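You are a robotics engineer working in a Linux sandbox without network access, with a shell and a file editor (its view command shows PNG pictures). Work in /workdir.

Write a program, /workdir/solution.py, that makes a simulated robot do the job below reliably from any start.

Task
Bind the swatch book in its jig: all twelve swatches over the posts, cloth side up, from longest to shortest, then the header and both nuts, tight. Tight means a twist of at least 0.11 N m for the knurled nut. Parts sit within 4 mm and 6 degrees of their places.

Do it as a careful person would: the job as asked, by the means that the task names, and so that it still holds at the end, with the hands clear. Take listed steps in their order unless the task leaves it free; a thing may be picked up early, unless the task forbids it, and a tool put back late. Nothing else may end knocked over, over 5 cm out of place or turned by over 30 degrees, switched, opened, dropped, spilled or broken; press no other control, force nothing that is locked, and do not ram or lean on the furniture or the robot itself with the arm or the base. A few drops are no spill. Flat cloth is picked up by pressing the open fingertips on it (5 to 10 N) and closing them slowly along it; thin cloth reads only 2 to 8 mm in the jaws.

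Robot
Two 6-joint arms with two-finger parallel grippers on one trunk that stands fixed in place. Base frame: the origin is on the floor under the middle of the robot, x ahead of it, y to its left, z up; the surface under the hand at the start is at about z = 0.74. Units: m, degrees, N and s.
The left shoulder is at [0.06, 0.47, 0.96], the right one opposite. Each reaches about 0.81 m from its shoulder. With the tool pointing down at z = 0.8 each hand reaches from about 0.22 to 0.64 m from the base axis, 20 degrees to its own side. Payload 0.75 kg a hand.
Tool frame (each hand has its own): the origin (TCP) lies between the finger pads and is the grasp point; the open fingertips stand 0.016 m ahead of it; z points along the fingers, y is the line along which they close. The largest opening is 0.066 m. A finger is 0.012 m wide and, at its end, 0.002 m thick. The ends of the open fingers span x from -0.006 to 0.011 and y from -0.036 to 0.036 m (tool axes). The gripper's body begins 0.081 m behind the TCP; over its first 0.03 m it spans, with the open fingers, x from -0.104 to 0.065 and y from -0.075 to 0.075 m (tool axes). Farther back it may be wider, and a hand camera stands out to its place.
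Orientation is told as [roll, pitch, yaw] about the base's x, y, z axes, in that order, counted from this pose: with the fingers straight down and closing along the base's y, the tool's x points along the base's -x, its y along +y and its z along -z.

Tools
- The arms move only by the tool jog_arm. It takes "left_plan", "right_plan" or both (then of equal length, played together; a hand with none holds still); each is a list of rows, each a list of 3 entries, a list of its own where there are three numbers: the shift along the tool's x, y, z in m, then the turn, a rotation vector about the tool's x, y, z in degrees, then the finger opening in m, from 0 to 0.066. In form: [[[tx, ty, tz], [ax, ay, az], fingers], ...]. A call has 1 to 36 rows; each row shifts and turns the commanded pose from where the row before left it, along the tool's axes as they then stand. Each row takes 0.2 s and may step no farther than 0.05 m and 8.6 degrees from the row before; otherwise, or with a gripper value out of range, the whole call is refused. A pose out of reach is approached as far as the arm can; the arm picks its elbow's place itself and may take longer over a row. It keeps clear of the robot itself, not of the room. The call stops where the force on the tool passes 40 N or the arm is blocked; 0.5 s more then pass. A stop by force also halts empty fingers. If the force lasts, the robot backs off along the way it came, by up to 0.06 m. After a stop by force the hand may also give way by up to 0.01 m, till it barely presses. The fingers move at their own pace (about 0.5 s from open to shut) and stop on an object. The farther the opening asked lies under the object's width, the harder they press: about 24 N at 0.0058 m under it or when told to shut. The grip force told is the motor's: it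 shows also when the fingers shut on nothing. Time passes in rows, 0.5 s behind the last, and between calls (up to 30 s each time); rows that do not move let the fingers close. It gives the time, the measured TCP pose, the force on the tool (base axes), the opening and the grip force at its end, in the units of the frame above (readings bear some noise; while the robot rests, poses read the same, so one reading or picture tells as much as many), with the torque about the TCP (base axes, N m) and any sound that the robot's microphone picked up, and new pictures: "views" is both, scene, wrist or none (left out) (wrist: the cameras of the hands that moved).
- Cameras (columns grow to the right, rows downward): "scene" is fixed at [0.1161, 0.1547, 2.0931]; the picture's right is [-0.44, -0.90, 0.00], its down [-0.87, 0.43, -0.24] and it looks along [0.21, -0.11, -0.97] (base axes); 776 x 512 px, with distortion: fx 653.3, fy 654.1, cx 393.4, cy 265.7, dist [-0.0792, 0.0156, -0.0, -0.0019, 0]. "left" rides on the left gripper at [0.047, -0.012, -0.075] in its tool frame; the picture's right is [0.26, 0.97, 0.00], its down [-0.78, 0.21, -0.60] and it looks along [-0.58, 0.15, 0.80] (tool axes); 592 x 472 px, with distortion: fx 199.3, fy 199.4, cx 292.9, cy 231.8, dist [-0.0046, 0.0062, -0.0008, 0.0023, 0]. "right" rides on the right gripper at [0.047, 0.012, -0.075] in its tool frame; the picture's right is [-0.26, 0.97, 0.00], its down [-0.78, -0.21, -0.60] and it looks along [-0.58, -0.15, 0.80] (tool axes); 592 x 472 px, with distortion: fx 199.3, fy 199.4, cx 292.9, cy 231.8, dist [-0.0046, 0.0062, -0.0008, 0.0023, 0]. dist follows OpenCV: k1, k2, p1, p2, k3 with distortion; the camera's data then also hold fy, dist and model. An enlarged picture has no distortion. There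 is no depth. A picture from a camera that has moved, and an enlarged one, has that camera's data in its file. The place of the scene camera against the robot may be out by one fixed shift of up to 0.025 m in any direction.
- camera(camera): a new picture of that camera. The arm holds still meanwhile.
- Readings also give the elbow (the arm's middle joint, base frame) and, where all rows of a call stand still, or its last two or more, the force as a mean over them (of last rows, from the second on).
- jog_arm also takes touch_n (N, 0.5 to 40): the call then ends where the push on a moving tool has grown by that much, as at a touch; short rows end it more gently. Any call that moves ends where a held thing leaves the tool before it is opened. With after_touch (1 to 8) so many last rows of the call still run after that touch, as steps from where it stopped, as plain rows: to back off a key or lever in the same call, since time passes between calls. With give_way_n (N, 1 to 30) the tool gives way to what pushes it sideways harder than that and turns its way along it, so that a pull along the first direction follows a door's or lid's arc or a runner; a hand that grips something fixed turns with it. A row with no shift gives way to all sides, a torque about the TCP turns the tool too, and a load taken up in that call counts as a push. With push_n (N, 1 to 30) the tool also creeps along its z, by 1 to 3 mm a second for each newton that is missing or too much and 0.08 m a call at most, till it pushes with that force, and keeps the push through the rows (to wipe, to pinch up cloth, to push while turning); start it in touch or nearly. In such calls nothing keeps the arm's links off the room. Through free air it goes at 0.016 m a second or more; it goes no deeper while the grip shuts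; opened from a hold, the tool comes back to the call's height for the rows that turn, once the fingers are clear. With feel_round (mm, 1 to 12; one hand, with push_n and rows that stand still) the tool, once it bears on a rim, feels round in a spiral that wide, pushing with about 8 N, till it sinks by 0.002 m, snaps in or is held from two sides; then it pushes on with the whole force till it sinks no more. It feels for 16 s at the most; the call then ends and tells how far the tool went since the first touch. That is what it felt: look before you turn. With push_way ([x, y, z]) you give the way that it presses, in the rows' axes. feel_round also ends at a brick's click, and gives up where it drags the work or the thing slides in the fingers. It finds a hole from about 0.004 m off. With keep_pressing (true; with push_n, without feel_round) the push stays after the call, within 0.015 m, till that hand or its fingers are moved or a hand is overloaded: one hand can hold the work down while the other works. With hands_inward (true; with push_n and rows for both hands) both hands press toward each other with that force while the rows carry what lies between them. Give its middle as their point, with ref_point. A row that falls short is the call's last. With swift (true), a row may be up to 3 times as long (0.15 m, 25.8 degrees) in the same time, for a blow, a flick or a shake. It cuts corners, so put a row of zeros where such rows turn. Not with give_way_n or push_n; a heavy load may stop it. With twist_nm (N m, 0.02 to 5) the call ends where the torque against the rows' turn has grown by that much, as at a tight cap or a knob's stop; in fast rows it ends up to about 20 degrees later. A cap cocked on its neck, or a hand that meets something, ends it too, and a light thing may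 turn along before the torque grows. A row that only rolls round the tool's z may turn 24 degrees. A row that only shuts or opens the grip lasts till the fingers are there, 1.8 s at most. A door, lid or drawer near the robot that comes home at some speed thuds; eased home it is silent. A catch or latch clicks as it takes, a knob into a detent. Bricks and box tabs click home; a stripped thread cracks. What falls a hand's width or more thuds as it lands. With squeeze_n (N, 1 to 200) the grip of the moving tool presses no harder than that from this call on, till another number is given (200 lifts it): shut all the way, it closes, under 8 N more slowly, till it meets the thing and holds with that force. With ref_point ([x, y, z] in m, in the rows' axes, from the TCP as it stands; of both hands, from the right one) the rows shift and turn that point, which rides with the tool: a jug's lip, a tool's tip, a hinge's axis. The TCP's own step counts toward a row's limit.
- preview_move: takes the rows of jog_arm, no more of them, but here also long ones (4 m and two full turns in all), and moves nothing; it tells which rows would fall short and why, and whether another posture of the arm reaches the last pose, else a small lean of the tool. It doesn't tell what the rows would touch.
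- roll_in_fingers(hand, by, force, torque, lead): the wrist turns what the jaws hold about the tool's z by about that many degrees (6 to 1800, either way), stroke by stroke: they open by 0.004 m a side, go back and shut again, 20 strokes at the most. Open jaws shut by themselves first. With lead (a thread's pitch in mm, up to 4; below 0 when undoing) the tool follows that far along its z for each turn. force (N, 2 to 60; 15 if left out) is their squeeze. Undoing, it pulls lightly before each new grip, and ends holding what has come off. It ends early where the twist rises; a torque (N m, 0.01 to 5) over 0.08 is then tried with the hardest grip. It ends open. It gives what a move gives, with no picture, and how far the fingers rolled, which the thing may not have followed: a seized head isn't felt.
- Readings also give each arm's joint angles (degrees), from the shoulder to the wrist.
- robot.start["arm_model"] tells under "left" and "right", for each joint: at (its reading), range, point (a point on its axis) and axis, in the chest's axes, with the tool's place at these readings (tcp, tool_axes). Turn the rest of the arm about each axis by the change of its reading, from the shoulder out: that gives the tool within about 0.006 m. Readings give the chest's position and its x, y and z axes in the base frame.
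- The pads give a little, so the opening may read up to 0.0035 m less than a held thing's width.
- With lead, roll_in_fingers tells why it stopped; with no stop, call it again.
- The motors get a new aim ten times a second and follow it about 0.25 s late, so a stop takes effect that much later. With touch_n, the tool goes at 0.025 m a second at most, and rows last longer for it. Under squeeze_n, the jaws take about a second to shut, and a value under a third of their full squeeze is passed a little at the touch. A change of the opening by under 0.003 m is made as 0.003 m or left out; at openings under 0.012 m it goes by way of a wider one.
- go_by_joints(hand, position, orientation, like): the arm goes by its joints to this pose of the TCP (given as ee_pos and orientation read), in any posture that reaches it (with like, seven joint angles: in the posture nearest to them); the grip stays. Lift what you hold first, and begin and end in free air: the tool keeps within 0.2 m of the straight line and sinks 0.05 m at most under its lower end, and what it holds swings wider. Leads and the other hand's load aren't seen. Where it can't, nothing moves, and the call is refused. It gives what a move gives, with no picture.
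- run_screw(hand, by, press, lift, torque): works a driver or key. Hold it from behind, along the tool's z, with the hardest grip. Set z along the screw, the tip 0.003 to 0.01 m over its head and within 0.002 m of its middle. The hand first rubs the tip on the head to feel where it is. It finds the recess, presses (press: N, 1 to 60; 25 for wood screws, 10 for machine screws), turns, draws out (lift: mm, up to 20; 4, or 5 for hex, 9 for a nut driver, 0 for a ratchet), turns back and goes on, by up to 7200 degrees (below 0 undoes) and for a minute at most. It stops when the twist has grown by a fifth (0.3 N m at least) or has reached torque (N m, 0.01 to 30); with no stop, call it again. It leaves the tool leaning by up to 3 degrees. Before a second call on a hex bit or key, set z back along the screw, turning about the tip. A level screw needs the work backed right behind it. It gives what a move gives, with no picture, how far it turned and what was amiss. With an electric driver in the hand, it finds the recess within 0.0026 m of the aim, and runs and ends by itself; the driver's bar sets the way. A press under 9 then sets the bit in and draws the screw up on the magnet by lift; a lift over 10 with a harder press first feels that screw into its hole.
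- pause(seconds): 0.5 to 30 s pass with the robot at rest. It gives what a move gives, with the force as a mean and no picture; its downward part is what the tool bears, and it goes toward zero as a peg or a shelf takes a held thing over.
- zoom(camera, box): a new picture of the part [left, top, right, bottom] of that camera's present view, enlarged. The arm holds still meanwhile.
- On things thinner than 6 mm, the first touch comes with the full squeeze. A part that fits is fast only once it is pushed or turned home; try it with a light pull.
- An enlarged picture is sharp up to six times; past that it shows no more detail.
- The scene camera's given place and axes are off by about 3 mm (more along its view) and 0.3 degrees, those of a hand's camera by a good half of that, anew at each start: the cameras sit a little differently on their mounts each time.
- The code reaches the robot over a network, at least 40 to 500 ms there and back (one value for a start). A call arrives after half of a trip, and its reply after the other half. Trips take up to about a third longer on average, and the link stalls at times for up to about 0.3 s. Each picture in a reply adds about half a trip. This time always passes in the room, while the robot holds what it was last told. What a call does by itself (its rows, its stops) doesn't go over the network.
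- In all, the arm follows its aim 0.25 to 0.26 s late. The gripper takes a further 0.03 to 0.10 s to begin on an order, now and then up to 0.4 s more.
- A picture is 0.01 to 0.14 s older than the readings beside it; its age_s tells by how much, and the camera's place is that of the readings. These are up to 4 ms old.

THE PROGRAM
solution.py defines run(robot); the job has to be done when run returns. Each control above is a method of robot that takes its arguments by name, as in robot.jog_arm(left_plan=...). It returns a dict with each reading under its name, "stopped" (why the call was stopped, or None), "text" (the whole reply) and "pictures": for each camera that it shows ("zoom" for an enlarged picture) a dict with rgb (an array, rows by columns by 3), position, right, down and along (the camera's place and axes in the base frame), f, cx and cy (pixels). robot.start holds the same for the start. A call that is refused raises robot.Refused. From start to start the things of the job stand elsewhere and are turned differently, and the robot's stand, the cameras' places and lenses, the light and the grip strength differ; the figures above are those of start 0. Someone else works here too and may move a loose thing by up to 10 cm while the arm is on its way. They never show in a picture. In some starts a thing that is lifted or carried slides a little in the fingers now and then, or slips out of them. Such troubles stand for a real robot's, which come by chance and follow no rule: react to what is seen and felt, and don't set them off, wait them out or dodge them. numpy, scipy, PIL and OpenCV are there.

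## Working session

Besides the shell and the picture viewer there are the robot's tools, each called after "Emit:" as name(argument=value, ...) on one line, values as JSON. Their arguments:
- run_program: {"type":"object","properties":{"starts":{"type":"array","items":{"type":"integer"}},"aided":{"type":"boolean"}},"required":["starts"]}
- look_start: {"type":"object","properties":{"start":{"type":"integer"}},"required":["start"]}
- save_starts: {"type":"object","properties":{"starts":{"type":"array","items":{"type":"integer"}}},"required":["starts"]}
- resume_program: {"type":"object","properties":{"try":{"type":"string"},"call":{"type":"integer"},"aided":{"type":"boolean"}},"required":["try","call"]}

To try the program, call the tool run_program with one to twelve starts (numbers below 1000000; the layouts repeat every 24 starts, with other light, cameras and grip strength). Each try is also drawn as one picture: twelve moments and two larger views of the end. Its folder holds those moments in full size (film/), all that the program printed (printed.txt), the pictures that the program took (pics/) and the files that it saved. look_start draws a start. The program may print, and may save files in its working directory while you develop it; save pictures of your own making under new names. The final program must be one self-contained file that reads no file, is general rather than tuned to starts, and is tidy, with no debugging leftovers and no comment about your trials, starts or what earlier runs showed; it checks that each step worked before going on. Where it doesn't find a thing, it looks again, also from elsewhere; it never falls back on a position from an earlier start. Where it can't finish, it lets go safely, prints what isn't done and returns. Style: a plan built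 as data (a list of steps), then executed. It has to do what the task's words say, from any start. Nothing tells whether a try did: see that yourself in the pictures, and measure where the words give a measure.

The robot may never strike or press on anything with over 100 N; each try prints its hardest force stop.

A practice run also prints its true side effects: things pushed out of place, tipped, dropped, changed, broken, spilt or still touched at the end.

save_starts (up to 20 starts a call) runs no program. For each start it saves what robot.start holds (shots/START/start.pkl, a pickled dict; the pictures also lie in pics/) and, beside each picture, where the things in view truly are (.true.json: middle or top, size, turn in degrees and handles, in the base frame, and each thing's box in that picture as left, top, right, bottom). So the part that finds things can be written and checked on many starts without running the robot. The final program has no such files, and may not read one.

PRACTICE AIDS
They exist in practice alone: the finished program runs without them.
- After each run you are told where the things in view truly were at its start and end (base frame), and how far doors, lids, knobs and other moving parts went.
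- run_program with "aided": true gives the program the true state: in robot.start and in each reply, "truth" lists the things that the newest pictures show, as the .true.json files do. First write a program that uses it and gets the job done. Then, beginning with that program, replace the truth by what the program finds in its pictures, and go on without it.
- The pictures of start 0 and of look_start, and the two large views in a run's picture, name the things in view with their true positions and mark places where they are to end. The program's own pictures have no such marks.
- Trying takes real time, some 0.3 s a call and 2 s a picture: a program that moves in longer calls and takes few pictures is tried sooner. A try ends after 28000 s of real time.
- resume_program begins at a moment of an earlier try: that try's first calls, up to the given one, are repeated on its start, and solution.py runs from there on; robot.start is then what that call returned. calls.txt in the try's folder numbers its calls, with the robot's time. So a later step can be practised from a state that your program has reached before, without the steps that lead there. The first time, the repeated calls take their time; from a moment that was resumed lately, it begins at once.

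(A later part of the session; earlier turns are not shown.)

```bash
cd /workdir; cat src/h_carry.py
```

```text
# ---------------------------------------------------------------- taking a part and setting it down

HOVER = 0.028                 # above a grasp, from where the part is looked at
SQUEEZE = 0.008               # how far under a part's width the fingers are told to go


def head_corners(part, grow):
    return np.maximum(part.corners(grow), (-0.05, -1, -1))


def ways_to_lie(part, eye):
    """Poses that a part may truly have, each with its doubt, the likeliest first."""
    middle, yaw_doubt = shift(*part.middle()), 1e-4 if part.kind == "nut" else 4 * DEG
    changes = [(0, (0, 0), 1)] + [(rise, (0, 0), 5) for rise in (0, 0.007, -0.007, 0.015, -0.015)]
    if part.kind != "nut":
        changes += [(rise, lean, 5) for lean in ((0, 11), (0, -11), (14, 0), (-14, 0)) for rise in (0, 0.008, -0.008)]
    for rise, lean, slope in changes:
        T = part.T @ nudge(middle, np.r_[0, 0, 0, lean, 0] * DEG) @ inv(middle)
        yield seen_at_height(T, eye, T[2, 3] + rise), [0.006, 0.006, 0.003, slope * DEG, slope * DEG, yaw_doubt]


def refit(arm, table, part):
    """Measures a lying part with the hand's camera; tells whether it is about where it was."""
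    view = arm.look(head_corners(part, 0.012), part.T)
    if part.kind == "nut":
        table.cover_book(view)
    found = best_pose(view, part, ways_to_lie(part, view.T[:3, 3]), 0.012)
    note("  refit", part.name, found is not None and dshow(gap(part.T, found)))
    if found is not None:
        part.T = found if tilt(found) > 2.5 * DEG and part.kind != "nut" else levelled(found)
    return found is not None


def sight_part(arm, table, part, hover):
    """Measures a lying part from this pose of the hand or, where it is hidden, from higher up and to either side."""
    for aside in (0, 0.025, -0.025):
        travel(arm, arm.pulled_in(raised(shift(*aside * hover[:3, 1]) @ hover, TRAVEL) if aside else hover))
        if refit(arm, table, part):
            return aside == 0
    part.missed_at, part.T = part.T, None
    raise Trouble("%s is not where it was" % part.name)


def holds_on(arm):
    return arm.held is not None and abs(arm.width - width_in(arm.held, arm.load)) < 0.004


def inspect(arm, view=None):
    """Measures anew how the held part sits in the fingers, where it may have slid down or swung."""
    part = arm.held
    if not holds_on(arm):
        raise Trouble("%s is not in the fingers" % part.name)
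    view = view or arm.look(head_corners(part, 0.012), arm.pose @ arm.load)
    closing = abs(arm.load[1, :3])
    doubt = np.r_[0.004 - 0.002 * closing, (3 + 3 * closing[:2]) * DEG, 1e-4 if part.kind == "nut" else 2 * DEG]
    changes = [(0, 0), (0.006, 0)] + [(slide, pitch * DEG) for pitch in (8, -8, 16, -16, 26, -26) for slide in (0, 0.006)]
    found = best_pose(view, part, [(shift(z=-slide) @ view.hand @ pitched(pitch) @ arm.load, doubt) for slide, pitch in changes], 0.01)
    if found is None:
        raise Trouble("%s is not to be seen in the fingers" % part.name)
    note("  inspect", dshow(gap(view.hand @ arm.load, found)), "at", show(found), "depth", mm(-inv(inv(view.hand) @ found)[2, 3]))
    arm.load = inv(view.hand) @ found
    return found


def on_ribs(part):
    return part.kind == "swatch" and abs(part.T[2, 3] - part.thick - RIBS) < 0.003 and tilt(part.T) < 2.5 * DEG


def approach(table, leg):
    """Brings the open fingers down over a part, looking at it on the way; tells whether it lies as the leg assumes."""
    arm, part, nut, assumed = leg.arm, leg.part, leg.part.kind == "nut", leg.part.T

    def goal(rise):
        return shift(z=rise) @ part.T @ leg.grasp
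    arm.opening = leg.opening
    from_there = sight_part(arm, table, part, goal(HOVER + 0.015 * nut))
    if assumed[:3, 2] @ part.T[:3, 2] < np.cos(7 * DEG) or abs(assumed[2, 3] - part.T[2, 3]) > 0.007:
        return False
    if not from_there:
        travel(arm, arm.pulled_in(goal(HOVER)))
    arm.move(within_reach(arm, goal(0.014 if nut else 0.009)), step=0.008)
    if not refit(arm, table, part) and not sight_part(arm, table, part, goal(0.02)):
        travel(arm, arm.pulled_in(goal(0.014)))
    return True


def grasp(table, leg, deeper=0.0):
    """Shuts the fingers on a part: well down where there is room, but short of any part below it, which it gives."""
    arm, part, goal = leg.arm, leg.part, leg.part.T @ leg.grasp
    below = {other: spare for other, spare in table.beneath(part, leg.hold).items() if spare < 0.008}
    balanced = on_ribs(part) and abs(leg.hold[0, 3] - part.middle()[0]) < 0.008
    sink = leg.sink if part.kind == "nut" else 0.005 if balanced else 0.0025
    low = shift(z=-deeper - min([sink] + [spare - 0.003 for spare in below.values()])) @ goal
    arm.move(within_reach(arm, shift(z=0.004 * bool(below)) @ low), step=0.008, free=False)
    for _ in range(6 if below else 0):
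        note("   descend", mm(arm.miss(low)))
        if arm.miss(low)[2] > 0.0005:
            arm.play([shift(z=-0.6 * arm.miss(low)[2]) @ arm.command])
    note("  down", mm(goal[2, 3] - low[2, 3]), mm(arm.miss(low)), {other.name: mm(g) for other, g in below.items()})
    arm.grip(width_in(part, leg.hold) - SQUEEZE)
    note("  grip", mm(arm.width), arm.reply[arm.name + "_finger_force"], mm(arm.miss(low)))
    arm.held, arm.taken_at, arm.taken_from, part.T = part, arm.pose, part.T, None
    arm.load = inv(nudge(leg.hold, gap(goal, arm.pose) * (1, 0, 1, 0, 1, 0)))
    return list(below)


def came_along(arm, other):
    """Whether another part has been lifted with the held one."""
    poses = other.T, arm.pose @ inv(arm.taken_at) @ other.T
    view = arm.look(np.vstack([apply(T, head_corners(other, 0.008)) for T in poses]))
    view.cover(arm.held.corners(0.001), view.hand @ arm.load)
    fit = max((locate(view, other, T, [0.004, 0.004, 0.003, 3 * DEG, 3 * DEG, 3 * DEG], 0.005) for T in poses), key=merit)
    note("  along?", other.name, "%.2f" % merit(fit), mm(fit.T[2, 3] - other.T[2, 3]), "of", mm(poses[1][2, 3] - other.T[2, 3]))
    return merit(fit) > 0.6 and fit.T[2, 3] > (poses[0][2, 3] + poses[1][2, 3]) / 2


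def take(table, leg):
    """Lifts a part, and tells whether it did. It is put back if another one comes along, or if it slides in the fingers."""
    arm, part, deeper = leg.arm, leg.part, 0.0
    for tries in range(6):
        if not approach(table, leg):
            return False
        slot = [levelled(part.T) @ shift(*part.middle())] if on_ribs(part) and not table.on_others(part) else []
        below = grasp(table, leg, deeper)
        if below:
            arm.move(arm.pulled_in(shift(z=0.014) @ arm.pose), step=0.005)
            if not holds_on(arm) or any(came_along(arm, other) for other in below):
                deeper += -0.001 if holds_on(arm) else 0.0012
                arm.move(shift(z=0.001) @ arm.taken_at, step=0.005, free=False)
                part.T = arm.taken_from
                let_go(arm)
                continue
        arm.move(arm.pulled_in(shift(z=0.03) @ arm.taken_at), step=0.01)
        inspect(arm)
        if below or tries > 1 or inv(arm.load)[2, 3] < leg.hold[2, 3] + 0.0025:
            table.slots += slot
            return True
        set_down(arm, table, arm.taken_from)
    raise Trouble("%s cannot be taken off what it lies on" % part.name)


def let_go(arm, rise=HOVER):
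    """Opens the fingers and draws them up from what they held."""
    opening = min(arm.width + 0.014, OPEN)
    arm.held = None
    arm.grip(opening)
    arm.move(arm.pulled_in(shift(z=rise) @ arm.pose), step=0.01)


def lay_down(arm, hand):
    """Lowers the hand to a pose at which its load bears on what is under it, and lets go."""
    above = within_reach(arm, arm.pulled_in(shift(z=0.006) @ hand))
    arm.move(above, step=0.008, free=False)
    arm.settle(above, across=0.003, height=0.003, tries=2)
    arm.move(within_reach(arm, arm.pulled_in(shift(z=-0.001) @ hand)), step=0.008, free=False)
    let_go(arm)


def set_down(arm, table, stop):
    """Lays the held part at this pose."""
    part = arm.held
    travel(arm, arm.pulled_in(shift(z=0.02) @ stop @ inv(arm.load)))
    inspect(arm)
    part.T = stop
    lay_down(arm, stop @ inv(arm.load))
    sight_part(arm, table, part, arm.pose)


def empty_hand(arm, table):
    """Puts back what the hand still holds, and draws the open fingers up."""
    if holds_on(arm):
        with suppress(Trouble):
            set_down(arm, table, arm.taken_from)
    if holds_on(arm):
        with suppress(Trouble):
            travel(arm, arm.pulled_in(shift(z=0.025) @ arm.taken_at))
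            lay_down(arm, arm.taken_at)
    try:
        let_go(arm)
    except Trouble:
        arm.in_step = False


# ---------------------------------------------------------------- over the posts

def both_posts(grow):
    return np.vstack([post_corners(y, grow) for y in (-HOLE_Y, HOLE_Y)])


def sight_posts(arm, table, posts):
    """Brings the held part up behind the posts and measures both in one picture."""
    part = arm.held
    rise = max(table.seat(part)[2, 3] + 0.009 - POST_TOP, -0.010)

    def behind(back, aside):
        eye = apply(inv(arm.load), arm.mount[:3, 3])
        return posts @ shift(-HEAD - back - max((rise + 0.018) * (HEAD - eye[0]) / eye[2], 0.015), aside, rise) @ inv(arm.load)
    travel(arm, arm.pulled_in(behind(0.012, 0)))
    for back, aside, reach in [(0, 0, 0.004), (0.006, 0, 0.004), (0.012, 0.008, 0.007), (0.012, -0.008, 0.007)]:
        arm.move(arm.pulled_in(behind(back, aside)), step=0.008)
        tips, head = np.maximum(both_posts(2 * reach), (-1, -1, -0.025)), head_corners(part, 0.003)
        view = arm.look(np.vstack([apply(posts, tips), apply(arm.pose @ arm.load, head)]))
        view.cover(part.corners(0.0005), inspect(arm, view))
        found = fit_posts(view, posts, reach)
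        note("  posts", None if found is None else mm(found[:3, 3] - table.posts[:3, 3]))
        if found is not None:
            return found
    raise Trouble("the posts are not to be seen")


def holding(arm, T):
    """The hand's pose for a pose of the held part; at the end of its reach, the part's tail may hang a little."""
    for pitch in np.arange(7) * DEG:
        hand = T @ pitched(pitch) @ inv(arm.load)
        if np.linalg.norm(arm.outstretch(hand)) < STRETCH + 0.004:
            return hand
    raise Trouble("%s sits too far askew in the fingers" % arm.held.name)


def lower(arm, posts, depth):
    """Takes the held part's underside this far below the tips, stirring where it catches; tells if it got there."""
    part, holes = arm.held, arm.load[:3, 3]
    goal = holding(arm, shift(z=part.thick - depth) @ posts)
    for stir in (0, 0.0013, 0.002, 0.0028):
        arm.creep(goal, holes, free=False, stir=stir)
        note("   lowered", mm(arm.miss(goal, holes)))
        seen = inspect(arm)
        reached = posts[2, 3] - apply(seen, [(0, y, -part.thick) for y in (-HOLE_Y, HOLE_Y)])[:, 2].max()
        note("  DEPTH", part.name, arm.name, mm(stir), mm(depth), mm(reached), mm(seen[:2, 3] - posts[:2, 3]))
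        if reached > depth - 0.004:
            return True
    return False


def bring_down(arm, table, posts):
    """Lowers the held part by stages: over the tips, past the end of the thread, and to just above the stack."""
    part, past_thread = arm.held, THREAD_LENGTH + 0.007
    above_stack = max(-inv(arm.load)[2, 3] - part.thick + 0.003, 0.005)
    last = max(POST_TOP - table.seat(part)[2, 3] + part.thick - above_stack, past_thread)
    stages = np.r_[0.008, np.linspace(past_thread, last, int(np.ceil((last - past_thread) / 0.014)) + 1)]
    now = posts[2, 3] - (arm.pose @ arm.load)[2, 3] + part.thick
    return all(lower(arm, posts, depth) for depth in stages if depth > now or depth == stages[-1])


def look_at_stack(arm, table, part, posts):
    """Looks for a flat part on the posts: at home on the stack, or caught above it. Tells whether it is there."""
    seat = shift(z=table.seat(part)[2, 3] - POST_TOP) @ posts
    highest = min(posts[2, 3] + part.thick, arm.pose[2, 3] - 0.01) - seat[2, 3]
    view = arm.look(np.vstack([head_corners(part, 0.012) + rise * UP for rise in (0, highest)]), seat)
    starts = [seat] + [shift(z=rise) @ seat @ pitched(pitch * DEG) for rise in np.arange(0.006, highest + 0.007, 0.007) for pitch in (3, 12)]
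    for start in starts:
        fit = locate(view, part, start, [0.003, 0.003, 0.003, 2 * DEG, (1 if start is seat else 5) * DEG, 2 * DEG], 0.005)
        off = gap(seat, fit.T)
        note("  stack", part.name, dshow(off), fit.seen.round(2), fit.support.round(2))
        if merit(fit) > LEAST_MERIT[part.kind] and np.hypot(*off[:2]) < 0.005 and off[2] > -0.7 * part.thick:
            part.T, part.placed = fit.T, bool(off[2] < 0.003 and tilt(fit.T) < 3 * DEG)
            return True
    return False


def leave_on_stack(arm, table, posts):
    part = arm.held
    let_go(arm, 0.02)
    if not look_at_stack(arm, table, part, posts):
        raise Trouble("%s is not to be seen on the stack" % part.name)


def thread(arm, table):
    """Brings the held flat part down over the posts and leaves it on the stack."""
    part, posts = arm.held, table.posts

    def above(clearance):
        return holding(arm, shift(z=part.thick + clearance) @ posts)
    for _ in range(4):
        posts = sight_posts(arm, table, posts)
        arm.move(arm.pulled_in(raised(arm.pose, above(0.014)[2, 3])), arm.pulled_in(above(0.014)), above(0.008), step=0.008)
        inspect(arm)
        arm.settle(above(0.004), arm.load[:3, 3], across=0.0013, height=0.003, tries=2)
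        if np.hypot(*arm.miss(above(0.004), arm.load[:3, 3])[:2]) < 0.003 and bring_down(arm, table, posts):
            return leave_on_stack(arm, table, posts)
        arm.move(arm.pulled_in(above(0.014)), step=0.006, free=False)
    raise Trouble("%s did not go over the posts" % part.name)


def ease_home(table, leg):
    """Takes hold again of a flat part that has caught on the posts, and brings it down."""
    if approach(table, leg):
        posts = level(*leg.part.T[:2, 3], POST_TOP, heading(table.posts))
        grasp(table, leg)
        bring_down(leg.arm, table, posts)
        leave_on_stack(leg.arm, table, posts)
```

```bash
cd /workdir; cat src/i_nuts.py src/j_job.py; cat dev/t_drop.py dev/t_all.py dev/dbg.py dev/build.sh
```

```text
# ---------------------------------------------------------------- the nuts

FOOT = np.array([0, 0, -NUT_HEIGHT])
LEAD_IN = 0.003               # how far a centred nut drops over its post before the thread takes
RUN_DOWN = 0.006              # and how far it runs on the thread
SEATED = 0.0014               # the widest gap that a picture shows under a seated nut
NIP = 28 * DEG                # in longer strokes a nut that no longer turns would roll out of the fingers
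SNUG, TIGHT, HARD = 0.06, 0.11, 0.22          # twists, which the arm counts beyond the friction of its joints


def sight_header(arm, table, nut, T):
    """One picture of the header and of a nut at about this pose; gives the view and the header's pose in it, if it shows."""
    header = table.header
    view = arm.look(np.vstack([apply(header.T, header.corners(0.002)[::2]), apply(T, nut.corners(0.005))]))
    bare = view.covered.copy()
    view.cover(nut.corners(0.001), T)
    for other in table.nuts:
        if other.placed and other is not nut:
            view.cover(other.corners(0.002), other.T)
    found = best_pose(view, header, [(header.T, [0.004, 0.004, 0.003, 0.5 * DEG, 0.5 * DEG, 3 * DEG])], 0.008)
    view.covered = bare
    return view, found


def gap_under(arm, table, nut):
    """Looks for a nut on its post and gives the gap between it and the header; None if it is not there."""
    expected = nut.T if nut.placed else shift(z=RUN_DOWN) @ table.seat(nut)
    view, header = sight_header(arm, table, nut, expected)
    found = best_pose(view, nut, [(shift(z=rise) @ expected, [0.003, 0.003, 0.002, DEG, DEG, 1e-4]) for rise in (0, -0.005, 0.004)], 0.006)
    if found is None:
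        return None
    x, y, z = apply(inv(table.header.T if header is None else header) @ found, FOOT) - (0, nut.post, 0)
    note("  NUT", mm((x, y, z)), "to go", mm(nut.to_go), "NO HEADER" if header is None else "", TRUE_NUT(arm))
    if np.hypot(x, y) > (0.008 if header is None else 0.004):
        return None
    nut.T = level(*found[:3, 3])
    if header is None:
        return nut.to_go
    nut.to_go = np.clip(nut.to_go, z - 0.0013 if z > SEATED else -np.inf, max(z, 0) + 0.0003)
    return z


def swing_round(arm, place, hold, end, pace=7.5 * DEG, **options):
    """Swings the hand about the upright through a place, as far as this azimuth."""
    start = heading(arm.pose @ inv(hold))
    count = int(abs(end - start) / pace) + 1
    arm.move(*[level(*place, azimuth) @ hold for azimuth in np.linspace(start, end, count + 1)[1:]], **options)


def turn_nut(arm, nut, hold, half, twist, pace=7.5 * DEG):
    """Turns the gripped nut clockwise and opens the fingers; tells whether its twist ended the stroke."""
    start, end, stiff = heading(arm.pose @ inv(hold)), arm.azimuth(nut.T) - half, False
    try:
        swing_round(arm, nut.T[:3, 3] - PITCH * half / np.pi * UP, hold, end, pace, free=False, twist_nm=twist)
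    except Stopped as stop:
        stiff = "torque" in str(stop)
        if not stiff:
            raise
    advance = PITCH * (start - heading(arm.pose @ inv(hold))) / (2 * np.pi)
    note("  TURN", "%.0f of %.0f" % (advance / PITCH * 360, (start - end) / DEG), "%.3f" % twist, "STIFF" if stiff else "free", mm(arm.pose[:3, 3] - apply(nut.T @ hold, (0, 0, 0))), mm(arm.width))
    nut.T, nut.to_go = shift(z=-advance) @ nut.T, nut.to_go - advance
    arm.grip(NUT_OPENING)
    return stiff


def sight_tip(arm, table, over):
    """Holds the nut as low over its post as still lets the camera see the tip, and measures both in one picture."""
    nut = arm.held
    for higher in (0, 0.004, 0.008, 0.014):
        eye = apply(inv(arm.load), arm.mount[:3, 3])
        clear = 0.003 + higher + 0.012 * (eye[2] + NUT_HEIGHT) / -eye[0]
        travel(arm, arm.pulled_in(over(clear + 0.004)))
        arm.move(arm.pulled_in(over(clear), 0), step=0.004)
        view, header = sight_header(arm, table, nut, arm.pose @ arm.load)
        view.cover(nut.corners(), inspect(arm, view))
        tip = None if header is None else fit_tip(view, header, nut.post)
        if tip is not None:
            return tip
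    raise Trouble("the post for %s is not to be seen" % nut.name)


def start_nut(arm, table):
    """Sets the held nut on its post and turns it into the thread."""
    nut, seat = arm.held, table.seat(arm.held)
    half = np.clip(stroke_of(arm, seat, inv(arm.load)), 15 * DEG, 45 * DEG)
    tip = apply(table.header.T, (0, nut.post, TIP_ABOVE_HEADER))

    def over(rise):
        return level(*tip - FOOT + rise * UP, arm.azimuth(seat) + half) @ inv(arm.load)
    for _ in range(4):
        tip = sight_tip(arm, table, over)
        arm.settle(over(0.002), apply(arm.load, FOOT), across=0.001, height=0.003, tries=3)
        for stir in (0, 0.0013, 0.002, 0.003):
            arm.creep(over(-LEAD_IN - 0.003), apply(arm.load, FOOT), free=False, stir=stir)
            sunk = tip - apply(inspect(arm), FOOT)
            note("  SUNK", mm(stir), mm(sunk))
            if sunk[2] > 0.7 * LEAD_IN:
                break
        if sunk[2] > 0.7 * LEAD_IN and np.hypot(*sunk[:2]) < 0.004:
            nut.T, nut.placed, nut.to_go, arm.held = level(*tip - FOOT - LEAD_IN * UP), True, RUN_DOWN, None
            turn_nut(arm, nut, inv(arm.load), half, TIGHT)
            return
    raise Trouble("%s did not go onto its post" % nut.name)


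def surround(arm, table, nut, hold, half):
    """Brings the open fingers round a nut on its post, at the start of a stroke; gives the gap under the nut."""
    def goal():
        return level(*nut.T[:3, 3], arm.azimuth(nut.T) + half) @ hold
    measured = None
    if arm.in_step and np.linalg.norm(arm.miss(goal())) < 0.01:
        swing_round(arm, nut.T[:3, 3], hold, arm.azimuth(nut.T) + half)
        measured = gap_under(arm, table, nut)
    for rise in (0.02, 0.03, 0.012):
        if measured is None:
            arm.opening = NUT_OPENING
            travel(arm, arm.pulled_in(shift(z=rise) @ goal()))
            measured = gap_under(arm, table, nut)
            if measured is not None:
                arm.move(goal(), step=0.008)
                measured = gap_under(arm, table, nut) or measured
    if measured is None:
        nut.placed, nut.T = False, None
        raise Trouble("%s is not on its post" % nut.name)
    arm.settle(goal(), across=0.0015, tries=3)
    return measured


def run_down(arm, table, nut, hold):
    """Turns a nut till it bears on the header: in long strokes at first, in short ones near the end."""
    longest, twist, stiff = stroke_of(arm, table.seat(nut), hold), SNUG, False
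    for _ in range(70):
        half = np.clip(np.pi * (nut.to_go - 0.0003) / PITCH, 20 * DEG, longest)
        if surround(arm, table, nut, hold, half) < SEATED and (stiff or nut.to_go < -0.0015):
            return
        twist = min(twist + 0.015 * stiff, TIGHT)
        arm.grip(0)
        stiff = turn_nut(arm, nut, hold, half, twist)
    raise Trouble("%s does not run down" % nut.name)


def tighten(arm, table, nut, hold):
    """Nips a seated nut up as hard as the fingers can turn it, and feels in between that it resists."""
    def nip(twist):
        surround(arm, table, nut, hold, NIP / 2)
        arm.grip(0)
        return turn_nut(arm, nut, hold, NIP / 2, twist, 3.5 * DEG)
    nip(HARD)
    nip(HARD)
    if not any(nip(twist) for twist in [TIGHT, 0.09, 0.075] + [SNUG] * 9):
        raise Trouble("%s does not feel tight" % nut.name)
    nip(HARD)
    if surround(arm, table, nut, hold, 0) > SEATED + 0.0005:
        raise Trouble("%s does not bear on the header" % nut.name)


# ---------------------------------------------------------------- the job

class Job:
    """The robot's two arms and its table; each method is a step, which raises Trouble if it did not work."""

    def __init__(self, robot):
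        self.arms = [Arm(robot, name) for name in ("left", "right")]
        self.table = Table(robot)
        self.working = None       # the arm that is not parked
        self.upset = False        # whether the last step went wrong
        self.stack_seen = True    # whether the stack has been looked at since then

    def use(self, arm):
        """Parks the other arm, so that this one has the table to itself."""
        if self.working not in (None, arm):
            travel(self.working, park_pose(self.working))
        self.working = arm
        return arm

    def clear_the_view(self):
        for arm in self.arms:
            arm.swing_to(arm.posture(park_pose(arm)))

    def survey(self):
        self.use(None)
        self.table.survey()

    def calibrate(self, arm):
        calibrate(self.use(arm), self.table)

    def leg_at_posts(self, part):
        leg = cheapest(final_legs(self.arms, self.table, Room(self.arms, self.table, part), part))
        self.use(leg.arm)
        return replace(leg, grasp=leg.hold)

    def look_at_posts(self, part):
        """Looks whether a part is on the posts already; tells whether it is."""
        table, leg = self.table, self.leg_at_posts(part)
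        arm, seat = leg.arm, table.seat(part)
        if part.kind == "nut":
            seat = level(*seat[:3, 3], arm.azimuth(seat))
        arm.opening = OPEN
        travel(arm, arm.pulled_in(raised(seat @ leg.hold, POST_TOP + 0.025)))
        if part.kind != "nut":
            return look_at_stack(arm, table, part, table.posts)
        part.to_go = RUN_DOWN
        part.placed = gap_under(arm, table, part) is not None
        return part.placed

    def find(self, part):
        """Looks for a part from above, on the posts, and with each hand, till its place is known."""
        if part.T is None:
            self.survey()
        if part.T is not None and part.missed_at is not None and lies_at(part, part.T, part.missed_at):
            part.T = part.missed_at = None
        if all(other.placed for other in self.table.under(part)) and (part.T is None or self.table.over_posts(part)):
            self.look_at_posts(part)
        for arm in self.arms:
            if part.T is None:
                look_around(self.use(arm), self.table, part)
        if part.T is None:
            raise Trouble("%s is not to be found" % part.name)

    def carry(self, leg):
        note("== LEG", leg.part.name, leg.arm.name, "cost %.1f" % leg.cost, "lean %.0f" % (np.arccos(-leg.hold[2, 2]) / DEG), show(leg.part.T), "STOP " + show(leg.stop) if leg.stop is not None else "")
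        self.use(leg.arm)
        if not take(self.table, leg):
            return
        if leg.stop is not None:
            set_down(leg.arm, self.table, leg.stop)
        elif leg.part.kind == "nut":
            start_nut(leg.arm, self.table)
        else:
            thread(leg.arm, self.table)

    def free_small_parts(self):
        """Takes nuts and header aside if the stack would later be in the way of the hand that fetches them."""
        arms, table = self.arms, self.table
        for _ in range(6):
            legs = (way_aside(arms, table, part) for part in table.nuts + [table.header] if part.T is not None and gets_shut_in(arms, table, part))
            leg = next(filter(None, legs), None)
            if leg is None:
                return
            self.carry(leg)

    def check_stack(self, top):
        top.placed = False
        self.stack_seen = self.look_at_posts(top)
        if not self.stack_seen:
            top.T = None

    def put_on(self, part):
        """Brings a part onto the posts, after any that belongs under it and has come off."""
        for _ in range(12):
            due = next((other for other in self.table.under(part) + [part] if not other.placed), None)
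            if due is None:
                return
            self.find(due)
            if due.placed:
                continue
            if self.table.caught(due):
                ease_home(self.table, self.leg_at_posts(due))
            elif not self.stack_seen and due.kind != "nut" and self.table.under(due) and not self.table.on_others(due):
                self.check_stack(self.table.under(due)[-1])
            else:
                self.carry(next_leg(self.arms, self.table, due))
        raise Trouble("%s does not get home" % part.name)

    def screw_down(self, nut):
        self.put_on(nut)
        leg = self.leg_at_posts(nut)
        run_down(leg.arm, self.table, nut, leg.hold)

    def tighten(self, nut):
        if not nut.placed or nut.to_go > 0.0005:
            self.screw_down(nut)
        leg = self.leg_at_posts(nut)
        tighten(leg.arm, self.table, nut, leg.hold)

    def check_book(self):
        self.use(None)
        wrong = self.table.out_of_order()
        if wrong:
            raise Trouble("not to be seen in the stack: " + ", ".join(part.name for part in wrong))

    def withdraw(self):
        """Empties the working hand and parks it."""
        if self.working is not None:
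            empty_hand(self.working, self.table)
        self.use(None)

    def start_afresh(self):
        self.withdraw()
        self.table.survey()
        self.upset = self.stack_seen = False


@dataclass
class Step:
    what: str
    action: callable
    args: tuple = ()
    vital: bool = True        # whether the later steps depend on it


def make_plan(job):
    table = job.table
    plan = [Step("take the arms out of the camera's view", job.clear_the_view), Step("find the parts", job.survey)]
    plan += [Step("locate the %s hand" % arm.name, job.calibrate, (arm,)) for arm in job.arms]
    plan += [Step("look the table over", job.survey), Step("clear the ground round the jig", job.free_small_parts, vital=False)]
    plan += [Step("put %s over the posts" % part.name, job.put_on, (part,)) for part in table.swatches + [table.header]]
    for nut in table.nuts:
        plan += [Step("screw %s down" % nut.name, job.screw_down, (nut,), vital=False),
                 Step("tighten %s" % nut.name, job.tighten, (nut,), vital=False)]
    plan += [Step("retighten %s" % nut.name, job.tighten, (nut,), vital=False) for nut in table.nuts]
    return plan + [Step("check the book", job.check_book)]


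def attempt(job, step, tries=5):
    """Does a step; after a mishap, starts afresh from what the table then shows. Tells whether it worked."""
    for _ in range(tries):
        try:
            if job.upset:
                job.start_afresh()
            note("==== STEP", step.what, _)
            step.action(*step.args)
            return True
        except Exception as trouble:
            job.upset = True
            print("Trouble with the step '%s': %s" % (step.what, trouble))
            note("!!!!", traceback.format_exc(limit=-3) if not isinstance(trouble, Trouble) else repr(trouble))
    return False


def run(robot):
    job = Job(robot)
    plan, undone = make_plan(job), []
    for index, step in enumerate(plan):
        if not attempt(job, step):
            undone += plan[index:] if step.vital else [step]
            if step.vital:
                break
    attempt(job, Step("take the hands clear", job.withdraw), 3)
    print("Not done: " + "; ".join(step.what for step in undone) if undone else "The book is bound.")

import random
class Dropper(Spy):
    left = None; arm = None
    def jog_arm(s, **k):
        call = Spy.__getattr__(s, 'jog_arm'); arm = s.arm
        if s.left is None or arm.held is None or arm.name + '_plan' not in k: s.left = None if arm is None or arm.held is None else s.left; return call(**k)
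        rows = k[arm.name + '_plan']
        if s.left >= len(rows): s.left -= len(rows); return call(**k)
        rows = [list(r) for r in rows[:s.left + 2]]
        for r in rows[s.left:]: r[2] = min(arm.width + 0.009, OPEN)
        s.left = None
        r = dict(call(**{arm.name + '_plan': rows})); r['stopped'] = 'forced drop'
        note('DROP', arm.held.name, mm(r[arm.name + '_ee_pos'])); STATE['drops'] = STATE.get('drops', 0) + 1
        return r
_take, _attempt = take, attempt
DROPPED = []; RNG2 = random.Random(5)
def take(table, leg):
    robot = leg.arm.robot; robot.left = None
    if not _take(table, leg): return False
    if leg.part.kind != 'nut' and DROPPED.count(leg.part) < 1 and RNG.random() < 0.45:
        DROPPED.append(leg.part); robot.arm, robot.left = leg.arm, RNG.randrange(0, 32) + RNG2.choice([0, 0, 0, 12])
    return True
_afresh = Job.start_afresh
def afresh(job):
    _afresh(job)
    tr = job.table.robot.truth or []
    if DROPPED:
        part = DROPPED[-1]
        for t in tr:
            if abs(max(t['size'][:2]) - max(part.length, WIDTH)) < 0.002: note('LIES', t['name'], t['centre'], t['yaw'], t['tilt'], t['foot_top_z'], '| SEEN', None if part.T is None else (mm(apply(part.T, part.middle())), round(heading(part.T) / DEG), round(tilt(part.T) / DEG)))
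Job.start_afresh = afresh
def run(robot):
    global RNG
    RNG = random.Random(int(robot.start['pictures']['scene']['rgb'].sum()))
    robot = Dropper(robot)
    try:
        job = Job(robot)
        for step in [s for s in make_plan(job) if 'nut' not in s.what]:
            if step.what.startswith('put'): freeze(job.arms, job.table)
            ok = attempt(job, step); dump()
            if not ok and step.vital: print('FAILED', step.what); break
        job.upset = False; attempt(job, Step('clear', job.withdraw)); robot.camera(camera='scene')
    finally: dump(); print('calls', STATE['n'], 'time', STATE['t'], 'drops', STATE.get('drops'))

_Job, _attempt, _run = Job, attempt, run
def attempt(job, step, *a):
    if step.what.startswith(('screw', 'put swatch 1 ', 'put the header', 'tighten')): freeze(job.arms, job.table)
    ok = _attempt(job, step, *a); dump(); return ok
def run(robot):
    try: _run(Spy(robot))
    finally: dump(); print('calls', STATE['n'], 'time', STATE['t'])
# ---- development only
import pickle, traceback
np.set_printoptions(precision=4, suppress=True, linewidth=200)
LOG = []; STATE = {'n': 0, 't': 0, 'pics': 0}; FITS = []
NOTES = []
class Spy:
    def __init__(s, robot):
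        s._r = robot; s.start = robot.start; s.Refused = robot.Refused; s.truth = robot.start.get('truth')
    def __getattr__(s, name):
        def call(**k):
            r = getattr(s._r, name)(**k); STATE['n'] += 1; STATE['t'] = r.get('time', STATE['t'])
            LOG.append((STATE['n'], name, k, {a: (b if a != 'pictures' else {c: {x: y for x, y in p.items() if x != 'rgb'} for c, p in b.items()}) for a, b in r.items()}))
            STATE['pics'] += len(r.get('pictures') or {})
            if r.get('truth'): s.truth = r['truth']
            if 'heard' in r.get('text', '') or 'sound' in r.get('text', ''): note('SOUND', [l for l in r['text'].split('\n') if 'heard' in l or 'sound' in l])
            return r
        return call
def note(*a):
    NOTES.append('%d t%.0f ' % (STATE['n'], STATE['t']) + ' '.join(str(x) for x in a))
def dump(**more):
    pickle.dump(LOG, open('log.pkl', 'wb')); open('notes.txt', 'w').write('\n'.join(NOTES) + '\n')
    pickle.dump(FITS, open('fits.pkl', 'wb'))
    if more: pickle.dump(more, open('more.pkl', 'wb'))
def mm(v): return np.round(np.array(v) * 1000, 1)
def show(T): return '%s yaw %.1f tilt %s' % (mm(T[:3, 3]), heading(T) / DEG, np.round(T[:2, 2] / DEG, 1))
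def dshow(d): return '%s %s' % (mm(d[:3]), np.round(np.array(d[3:]) / DEG, 1))
def freeze(arms, table):
    import zlib
    A = [{k: v for k, v in a.__dict__.items() if k not in ('robot', 'reply', 'lens', 'held')} for a in arms]
    B = {k: v for k, v in table.__dict__.items() if k not in ('robot', 'swatches', 'header', 'nuts', 'parts', 'overhead')}
    L = [{k: v for k, v in a.lens.__dict__.items() if k not in ('img',)} for a in arms]
    held = [table.parts.index(a.held) if a.held else None for a in arms]
    open('state_%d.bin' % STATE['n'], 'wb').write(zlib.compress(pickle.dumps((A, B, L, held, [p.__dict__ for p in table.parts]))))
def thaw(robot, blob):
    import zlib, base64
    A, B, L, held, P = pickle.loads(zlib.decompress(base64.b64decode(blob)))
    table = Table(robot); table.__dict__.update(B); arms = []
    for p, d in zip(table.parts, P): p.__dict__.update(d)
    for a, l, h in zip(A, L, held):
        arm = Arm.__new__(Arm); arm.__dict__.update(a); arm.robot = robot
        arm.lens = View.__new__(View); arm.lens.__dict__.update(l); arm.held = None if h is None else table.parts[h]; arms.append(arm)
    return arms, table

def _record(name):
    import zlib
    inner = globals()[name]
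    def wrapped(view, part, *a, **k):
        item = dict(n=STATE['n'], pic=STATE['pics'], name=name, T=view.T.copy(), covered=zlib.compress(view.covered.tobytes()), hand=getattr(view, 'hand', None),
                    part=(part.kind, part.name, part.length, part.thick) if isinstance(part, Part) else part, a=a, k=k)
        r = inner(view, part, *a, **k); item['result'] = r.T if isinstance(r, Fit) else r; FITS.append(item)
        return r
    globals()[name] = wrapped
for _n in ('locate', 'fit_posts'):
    if _n in globals(): _record(_n)

def TRUE_NUT(arm):
    L = [t for t in (getattr(arm.robot, 'truth', None) or []) if t['name'].startswith('knurled')]
    L = sorted(L, key=lambda t: np.hypot(t['centre'][0] - arm.pose[0, 3] - .011, t['centre'][1] - arm.pose[1, 3] - .005))
    return (L[0]['centre'], L[0]['yaw'], L[0]['tilt']) if L else ''
#!/bin/bash
# usage: build.sh [test file] [state file] -> solution.py
cd /workdir; cat src/*.py > solution.py
if [ -n "$1" ]; then cat dev/dbg.py "$1" >> solution.py; fi
if [ -n "$2" ]; then echo "BLOB = '$(base64 -w0 $2)'" >> solution.py; fi
cat src/*.py dev/dbg.py > dev/sol.py
python3 -m py_compile solution.py
```

```bash
cd /workdir; grep -n -E "^(54[0-9]|55[0-9]) " runs/035_start98/notes.txt | cut -c1-200 | head -60; echo; grep -E "!!!!" runs/035_start96/notes.txt | cut -c1-200
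```

```text
671:540 t810    lowered [-0.8  1.1 -0.1]
672:541 t810     fit swatch 10 0.80 [ 0.1 -0.  -0.1] [ 0.  -0.2  0.1] [1.   1.   0.53 0.53 1.  ] [0.75 0.89 0.55 0.6  1.  ]
673:541 t810     fit swatch 10 0.78 [0.1 0.1 5.9] [ 0.1 -0.2  0.1] [1.   1.   0.53 0.58 1.  ] [0.75 0.89 0.55 0.45 1.  ]
674:541 t810     fit swatch 10 0.68 [ 2.1  0.2 -4.1] [0.1 2.  1.7] [1.   1.   0.58 0.42 1.  ] [0.54 0.74 0.41 1.   0.79]
675:541 t810     fit swatch 10 0.79 [1.9 0.1 1.9] [-0.   7.8  0.1] [1.   1.   0.53 0.53 1.  ] [0.75 0.89 0.45 0.6  1.  ]
676:541 t810     fit swatch 10 0.68 [-1.3 -0.   3.7] [ 0.1 -8.   0.1] [1.   1.   0.53 0.58 1.  ] [0.75 0.89 0.3  0.   1.  ]
677:541 t810     fit swatch 10 0.68 [-2.2  0.   9.6] [ 0.1 -8.   0.1] [1.   1.   0.53 0.58 1.  ] [0.75 0.89 0.3  0.   1.  ]
678:541 t810     fit swatch 10 0.53 [-3.1 -0.3  1.3] [-0.1 -0.3  0.8] [1.   1.   0.45 0.   1.  ] [0.08 0.57 0.35 0.   1.  ]
679:541 t810     fit swatch 10 0.81 [ 3.1  0.1 -2.3] [-0.1 15.7  0.2] [1.   1.   0.53 0.53 1.  ] [0.75 0.89 0.4  0.8  1.  ]
680:541 t810     fit swatch 10 0.16 [ 3.3 -3.5 -3.1] [-0.3  0.5 -0.1] [1.   1.   0.47 1.   1.  ] [0.38 0.11 0.17 0.   0.16]
681:541 t810     fit swatch 10 0.31 [2.9 5.3 3. ] [-0.  12.7 -0.4] [1.   1.   0.55 0.53 1.  ] [0.88 0.17 0.   0.   0.21]
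682:541 t810     fit swatch 10 0.26 [-3.8 -2.7 -2.9] [-1.1 -0.8  0.2] [1.   0.94 0.55 0.   1.  ] [0.25 0.58 0.19 0.   0.  ]
683:541 t810     fit swatch 10 0.31 [ 1.3  0.6 -2.1] [-0.8 -8.6  0.4] [1.   1.   0.61 0.   1.  ] [0.33 0.66 0.04 0.   0.11]
684:541 t810     fit swatch 10 0.35 [-3.  -1.4  6.6] [ 0.2 -6.4 -4.6] [1.   1.   0.26 0.89 1.  ] [0.  0.4 0.2 0.  1. ]
685:541 t810     fit swatch 10 0.21 [-3.9 -0.3  6.5] [ 0.1 -0.7 -0.5] [1.   1.   0.29 1.   1.  ] [0.04 0.57 0.27 0.   0.21]
686:541 t810   inspect [ 0.1 -0.  -0.1] [ 0.  -0.3  0.1] at [532.8  30.1 811.9] yaw 0.0 tilt [ 0.3 -0.8] depth 8.9
687:541 t810   DEPTH swatch 10 left 0 26.1 26.2 [-0.6  0.9]
688:544 t815   stack swatch 10 [-0.3  1.  -0.8] [ 0.1 -0.5  0.4] [1.   1.   0.89 0.16 1.  ] [0.75 0.89 1.   1.   1.  ]
689:544 t815 ==== STEP put swatch 11 over the posts 0
690:544 t815 == LEG swatch 11 left cost 1.6 lean 20 [567.8 377.2 759. ] yaw 6.3 tilt [ 0.1 -0. ] 
691:546 t820     fit swatch 11 1.00 [-0.4  0.9  0.4] [ 0.  -0.5 -0. ] [1.   1.   0.97 0.74 1.  ] [1. 1. 1. 1. 1.]
692:546 t820   refit swatch 11 [-0.4  0.9  0.4] [ 0.  -0.5 -0. ]
693:548 t822     fit swatch 11 0.97 [-0.3 -0.1  0.1] [-0.3 -0.2 -0.4] [1.   1.   1.   0.95 1.  ] [1.   1.   0.83 1.   1.  ]
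694:548 t822   refit swatch 11 [-0.3 -0.1  0.1] [-0.3 -0.2 -0.4]
695:549 t823   down 5.0 [0.5 0.  0.2] {}
696:550 t824   grip 56.8 32.8 [ 0.8 -0.1  0.1]
697:552 t826     fit swatch 11 0.84 [ 0.4  0.3 -0.2] [-0.2  0.2 -0. ] [1.   1.   0.53 1.   1.  ] [1.   1.   0.31 0.63 1.  ]
698:552 t826     fit swatch 11 0.83 [0.4 0.3 5.8] [-0.2  0.2 -0. ] [1.   1.   0.53 1.   1.  ] [1.   1.   0.31 0.58 1.  ]
699:552 t826     fit swatch 11 0.79 [ 1.2  0.3 -3.5] [-0.2  8.1 -0.1] [1.   1.   0.53 1.   1.  ] [1.   1.   0.31 0.42 1.  ]
700:552 t826     fit swatch 11 0.73 [1.9 0.3 2.6] [-0.2  7.8 -0. ] [1.   1.   0.53 1.   1.  ] [1.   1.   0.19 0.21 1.  ]
701:552 t826     fit swatch 11 0.84 [-1.   0.3  3. ] [-0.2 -7.8 -0. ] [1.   1.   0.53 1.   1.  ] [1.   1.   0.31 0.63 1.  ]
702:552 t826     fit swatch 11 0.85 [-1.7  0.3  9. ] [-0.2 -7.7 -0. ] [1.   1.   0.53 1.   1.  ] [1.   1.   0.31 0.68 1.  ]
703:552 t826     fit swatch 11 0.81 [ 1.4  0.3 -6.7] [-0.2 15.8 -0. ] [1.   1.   0.53 1.   1.  ] [1.   1.   0.25 0.53 1.  ]
704:552 t826     fit swatch 11 0.84 [ 3.1  0.3 -0.9] [-0.2 15.7 -0. ] [1.   1.   0.53 1.   1.  ] [1.   1.   0.25 0.68 1.  ]
705:552 t826     fit swatch 11 0.94 [ 1.2 -0.5 -3.2] [-0.2 19.9 -0.1] [1.   1.   0.23 0.74 1.  ] [1.   1.   0.43 0.86 1.  ]
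706:552 t826   inspect [  1.6  -0.5 -10.2] [-0.2 35.9 -0.1] at [571.2 377.6 783.3] yaw 6.0 tilt [33.   3.6] depth 13.0
707:552 t826 !!!! Trouble('the joints do not allow a move')
708:554 t830     fit swatch 11 0.97 [0.1 0.1 0.1] [-0.  -0.1 -0. ] [1.   1.   0.17 0.63 1.  ] [1.  1.  0.4 1.  1. ]
709:554 t830   inspect [0.1 0.1 0.1] [-0.  -0.1 -0. ] at [570.2 375.9 770.6] yaw 3.8 tilt [21.  -8.6] depth 13.0
710:555 t832    settle 0 [ 2.9 -0.5  7.5] 0.1
711:556 t833    settle 1 [ 3.4 -0.9  7.1] 0.0
712:557 t834    settle 2 [ 3.8 -1.2  6.7] 0.0

80 t165 !!!! Stopped('forced drop')
99 t210 !!!! Trouble('swatch 1 is not in the fingers')
153 t312 !!!! Stopped('forced drop')
308 t573 !!!! Stopped('forced drop')
390 t710 !!!! Stopped('forced drop')
491 t873 !!!! Stopped('forced drop')
577 t1028 !!!! Trouble('the posts are not to be seen')
652 t1158 !!!! Trouble('the joints do not allow a move')
709 t1274 !!!! Trouble('the joints do not allow a move')
739 t1329 !!!! Trouble('the joints do not allow a move')
773 t1393 !!!! Stopped('forced drop')
842 t1513 !!!! Trouble('the joints do not allow a move')
```

```bash
cd /workdir; cat dev/refits.py dev/fits.py dev/show.py dev/judge.py
```

```text
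"""refits.py kind runglob... : re-run recorded locate calls, print differences"""
import sys; sys.path.insert(0,'/workdir/dev')
from fits import *
from multiprocessing import Pool
kind=sys.argv[1]
def do(run):
    fs=pics(run); rows=[]
    for it in items(run):
        if it['name']=='locate' and it['part'][0]==kind:
            v=view_of(run,it,fs); part=Part(*it['part'])
            f=locate(v,part,*it['a'],**it['k']); FITS.clear()
            rows.append((run,it['n'],gap(it['a'][0],it['result']),gap(it['a'][0],f.T),f.seen,f.support,it['a'][1],it['a'][2],it['part'][1]))
    return rows
runs=sorted(r for g in sys.argv[2:] for r in glob.glob('runs/'+g))
with Pool(2) as p: R=[x for r in p.map(do,runs) for x in r]
pickle.dump(R,open('/tmp/refits_%s.pkl'%kind,'wb'))
print(len(R))
import sys; sys.path.insert(0,'/workdir/dev')
from replay import *
import zlib, sol
def pics(run):
    fs=[f for f in glob.glob(run+'/pics/*.png') if not f.split('/')[-1].startswith('000_')]
    return sorted(fs,key=lambda f:int(f.split('/')[-1].split('_')[0]))
def view_of(run,it,fs=None):
    v=View(load((fs or pics(run))[it['pic']-1])); v.T=it['T']; v.hand=it['hand']
    v.covered=np.frombuffer(zlib.decompress(it['covered']),np.uint8).reshape(v.height,v.width).copy(); return v
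def items(run): return pickle.load(open(run+'/fits.pkl','rb'))
def draw(v,part,Ts,scale=1):
    img=cv2.resize(v.img*(1-.3*v.covered[...,None]),None,fx=scale,fy=scale,interpolation=cv2.INTER_CUBIC)
    for T,c in zip(Ts,[(0,255,0),(255,0,0),(0,255,255)]):
        for e,_,_ in edges_of(v,part,T)(T):
            for u in v.project(e[:,:3],T): cv2.circle(img,tuple(np.clip((u+.5)*scale,-999,9999).astype(int).tolist()),1,c,-1)
    return img
def state(run,n):
    import base64
    return thaw(None, base64.b64encode(open(f'{run}/state_{n}.bin','rb').read()))
def heightpic(tb,v,part=None,box=(.2,.72,-.2,.35),scale=1):
    xs,ys=np.arange(box[0],box[1],CELL),np.arange(box[2],box[3],CELL)
    im=v.patch(shift(z=TABLE),xs,ys)[0]; pts=v.patch(shift(z=TABLE),xs,ys)[2]
    h=np.clip((tb.heights(part)[cells(pts)]-TABLE)/.025,0,1)
    im2=im*.6; im2[...,2]+=h*150
    return np.hstack([im[::-1,::-1],im2[::-1,::-1]])
def surveys(run): return [int(f.split('/')[-1].split('_')[0]) for f in pics(run) if 'scene' in f]
"""show.py run:call[:kind[:k]] ... -> /tmp/m.png with the k-th locate() of these calls, run anew (green expected, red result)"""
import sys; sys.path.insert(0,'/workdir/dev')
from fits import *
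out=[]
for a in sys.argv[1:]:
    a=a.split(':'); run=glob.glob('runs/'+a[0].replace('_','_start'))[0]; fs=pics(run)
    L=[it for it in items(run) if it['name']=='locate' and it['n']==int(a[1]) and (len(a)<3 or it['part'][0]==a[2])]
    it=L[int(a[3]) if len(a)>3 else 0]
    v=view_of(run,it,fs); part=Part(*it['part']); f=locate(v,part,*it['a'],**it['k'])
    print(':'.join(a),dshow(gap(it['a'][0],f.T)),f.seen,f.support)
    im=draw(v,part,[it['a'][0],f.T]); cv2.putText(im,':'.join(a),(5,20),0,.6,(255,255,0),2); out.append(im)
save(grid(out,3 if len(out)>4 else 2),scale=.85 if len(out)>4 else 1)
"""true end state of aided runs, from the last scene picture's truth"""
import sys, glob, pickle, numpy as np
for r in sorted(sum((glob.glob('/workdir/runs/'+g) for g in sys.argv[1:]),[])):
    log=pickle.load(open(r+'/log.pkl','rb'))
    tr=[l for l in log if l[1]=='camera' and l[2]['camera']=='scene'][-1][3].get('truth') or []
    flat=sorted([t for t in tr if 'swatch' in t['name'] or 'header' in t['name']],key=lambda t:-t['size'][1])
    def head(t):
        a=np.radians(t['yaw']+90); return np.array(t['centre'][:2])+(t['size'][1]/2-0.012)*np.array([np.cos(a),np.sin(a)])
    H=np.median([head(t) for t in flat[:4]],axis=0)
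    bad=[t['name'] for i,t in enumerate(flat) if np.linalg.norm(head(t)-H)>0.003 or abs(t['foot_top_z'][0]-0.7548-0.005*i)>0.002 or t['tilt']>2]
    notes=open(r+'/notes.txt').read()
    print(r.split('/')[-1],len(flat),'BAD' if bad or len(flat)!=13 else 'ok',bad,[t['foot_top_z'][0] for t in tr if 'nut' in t['name']],'troubles',notes.count('!!!!'),'t',log[-1][3].get('time'))
```

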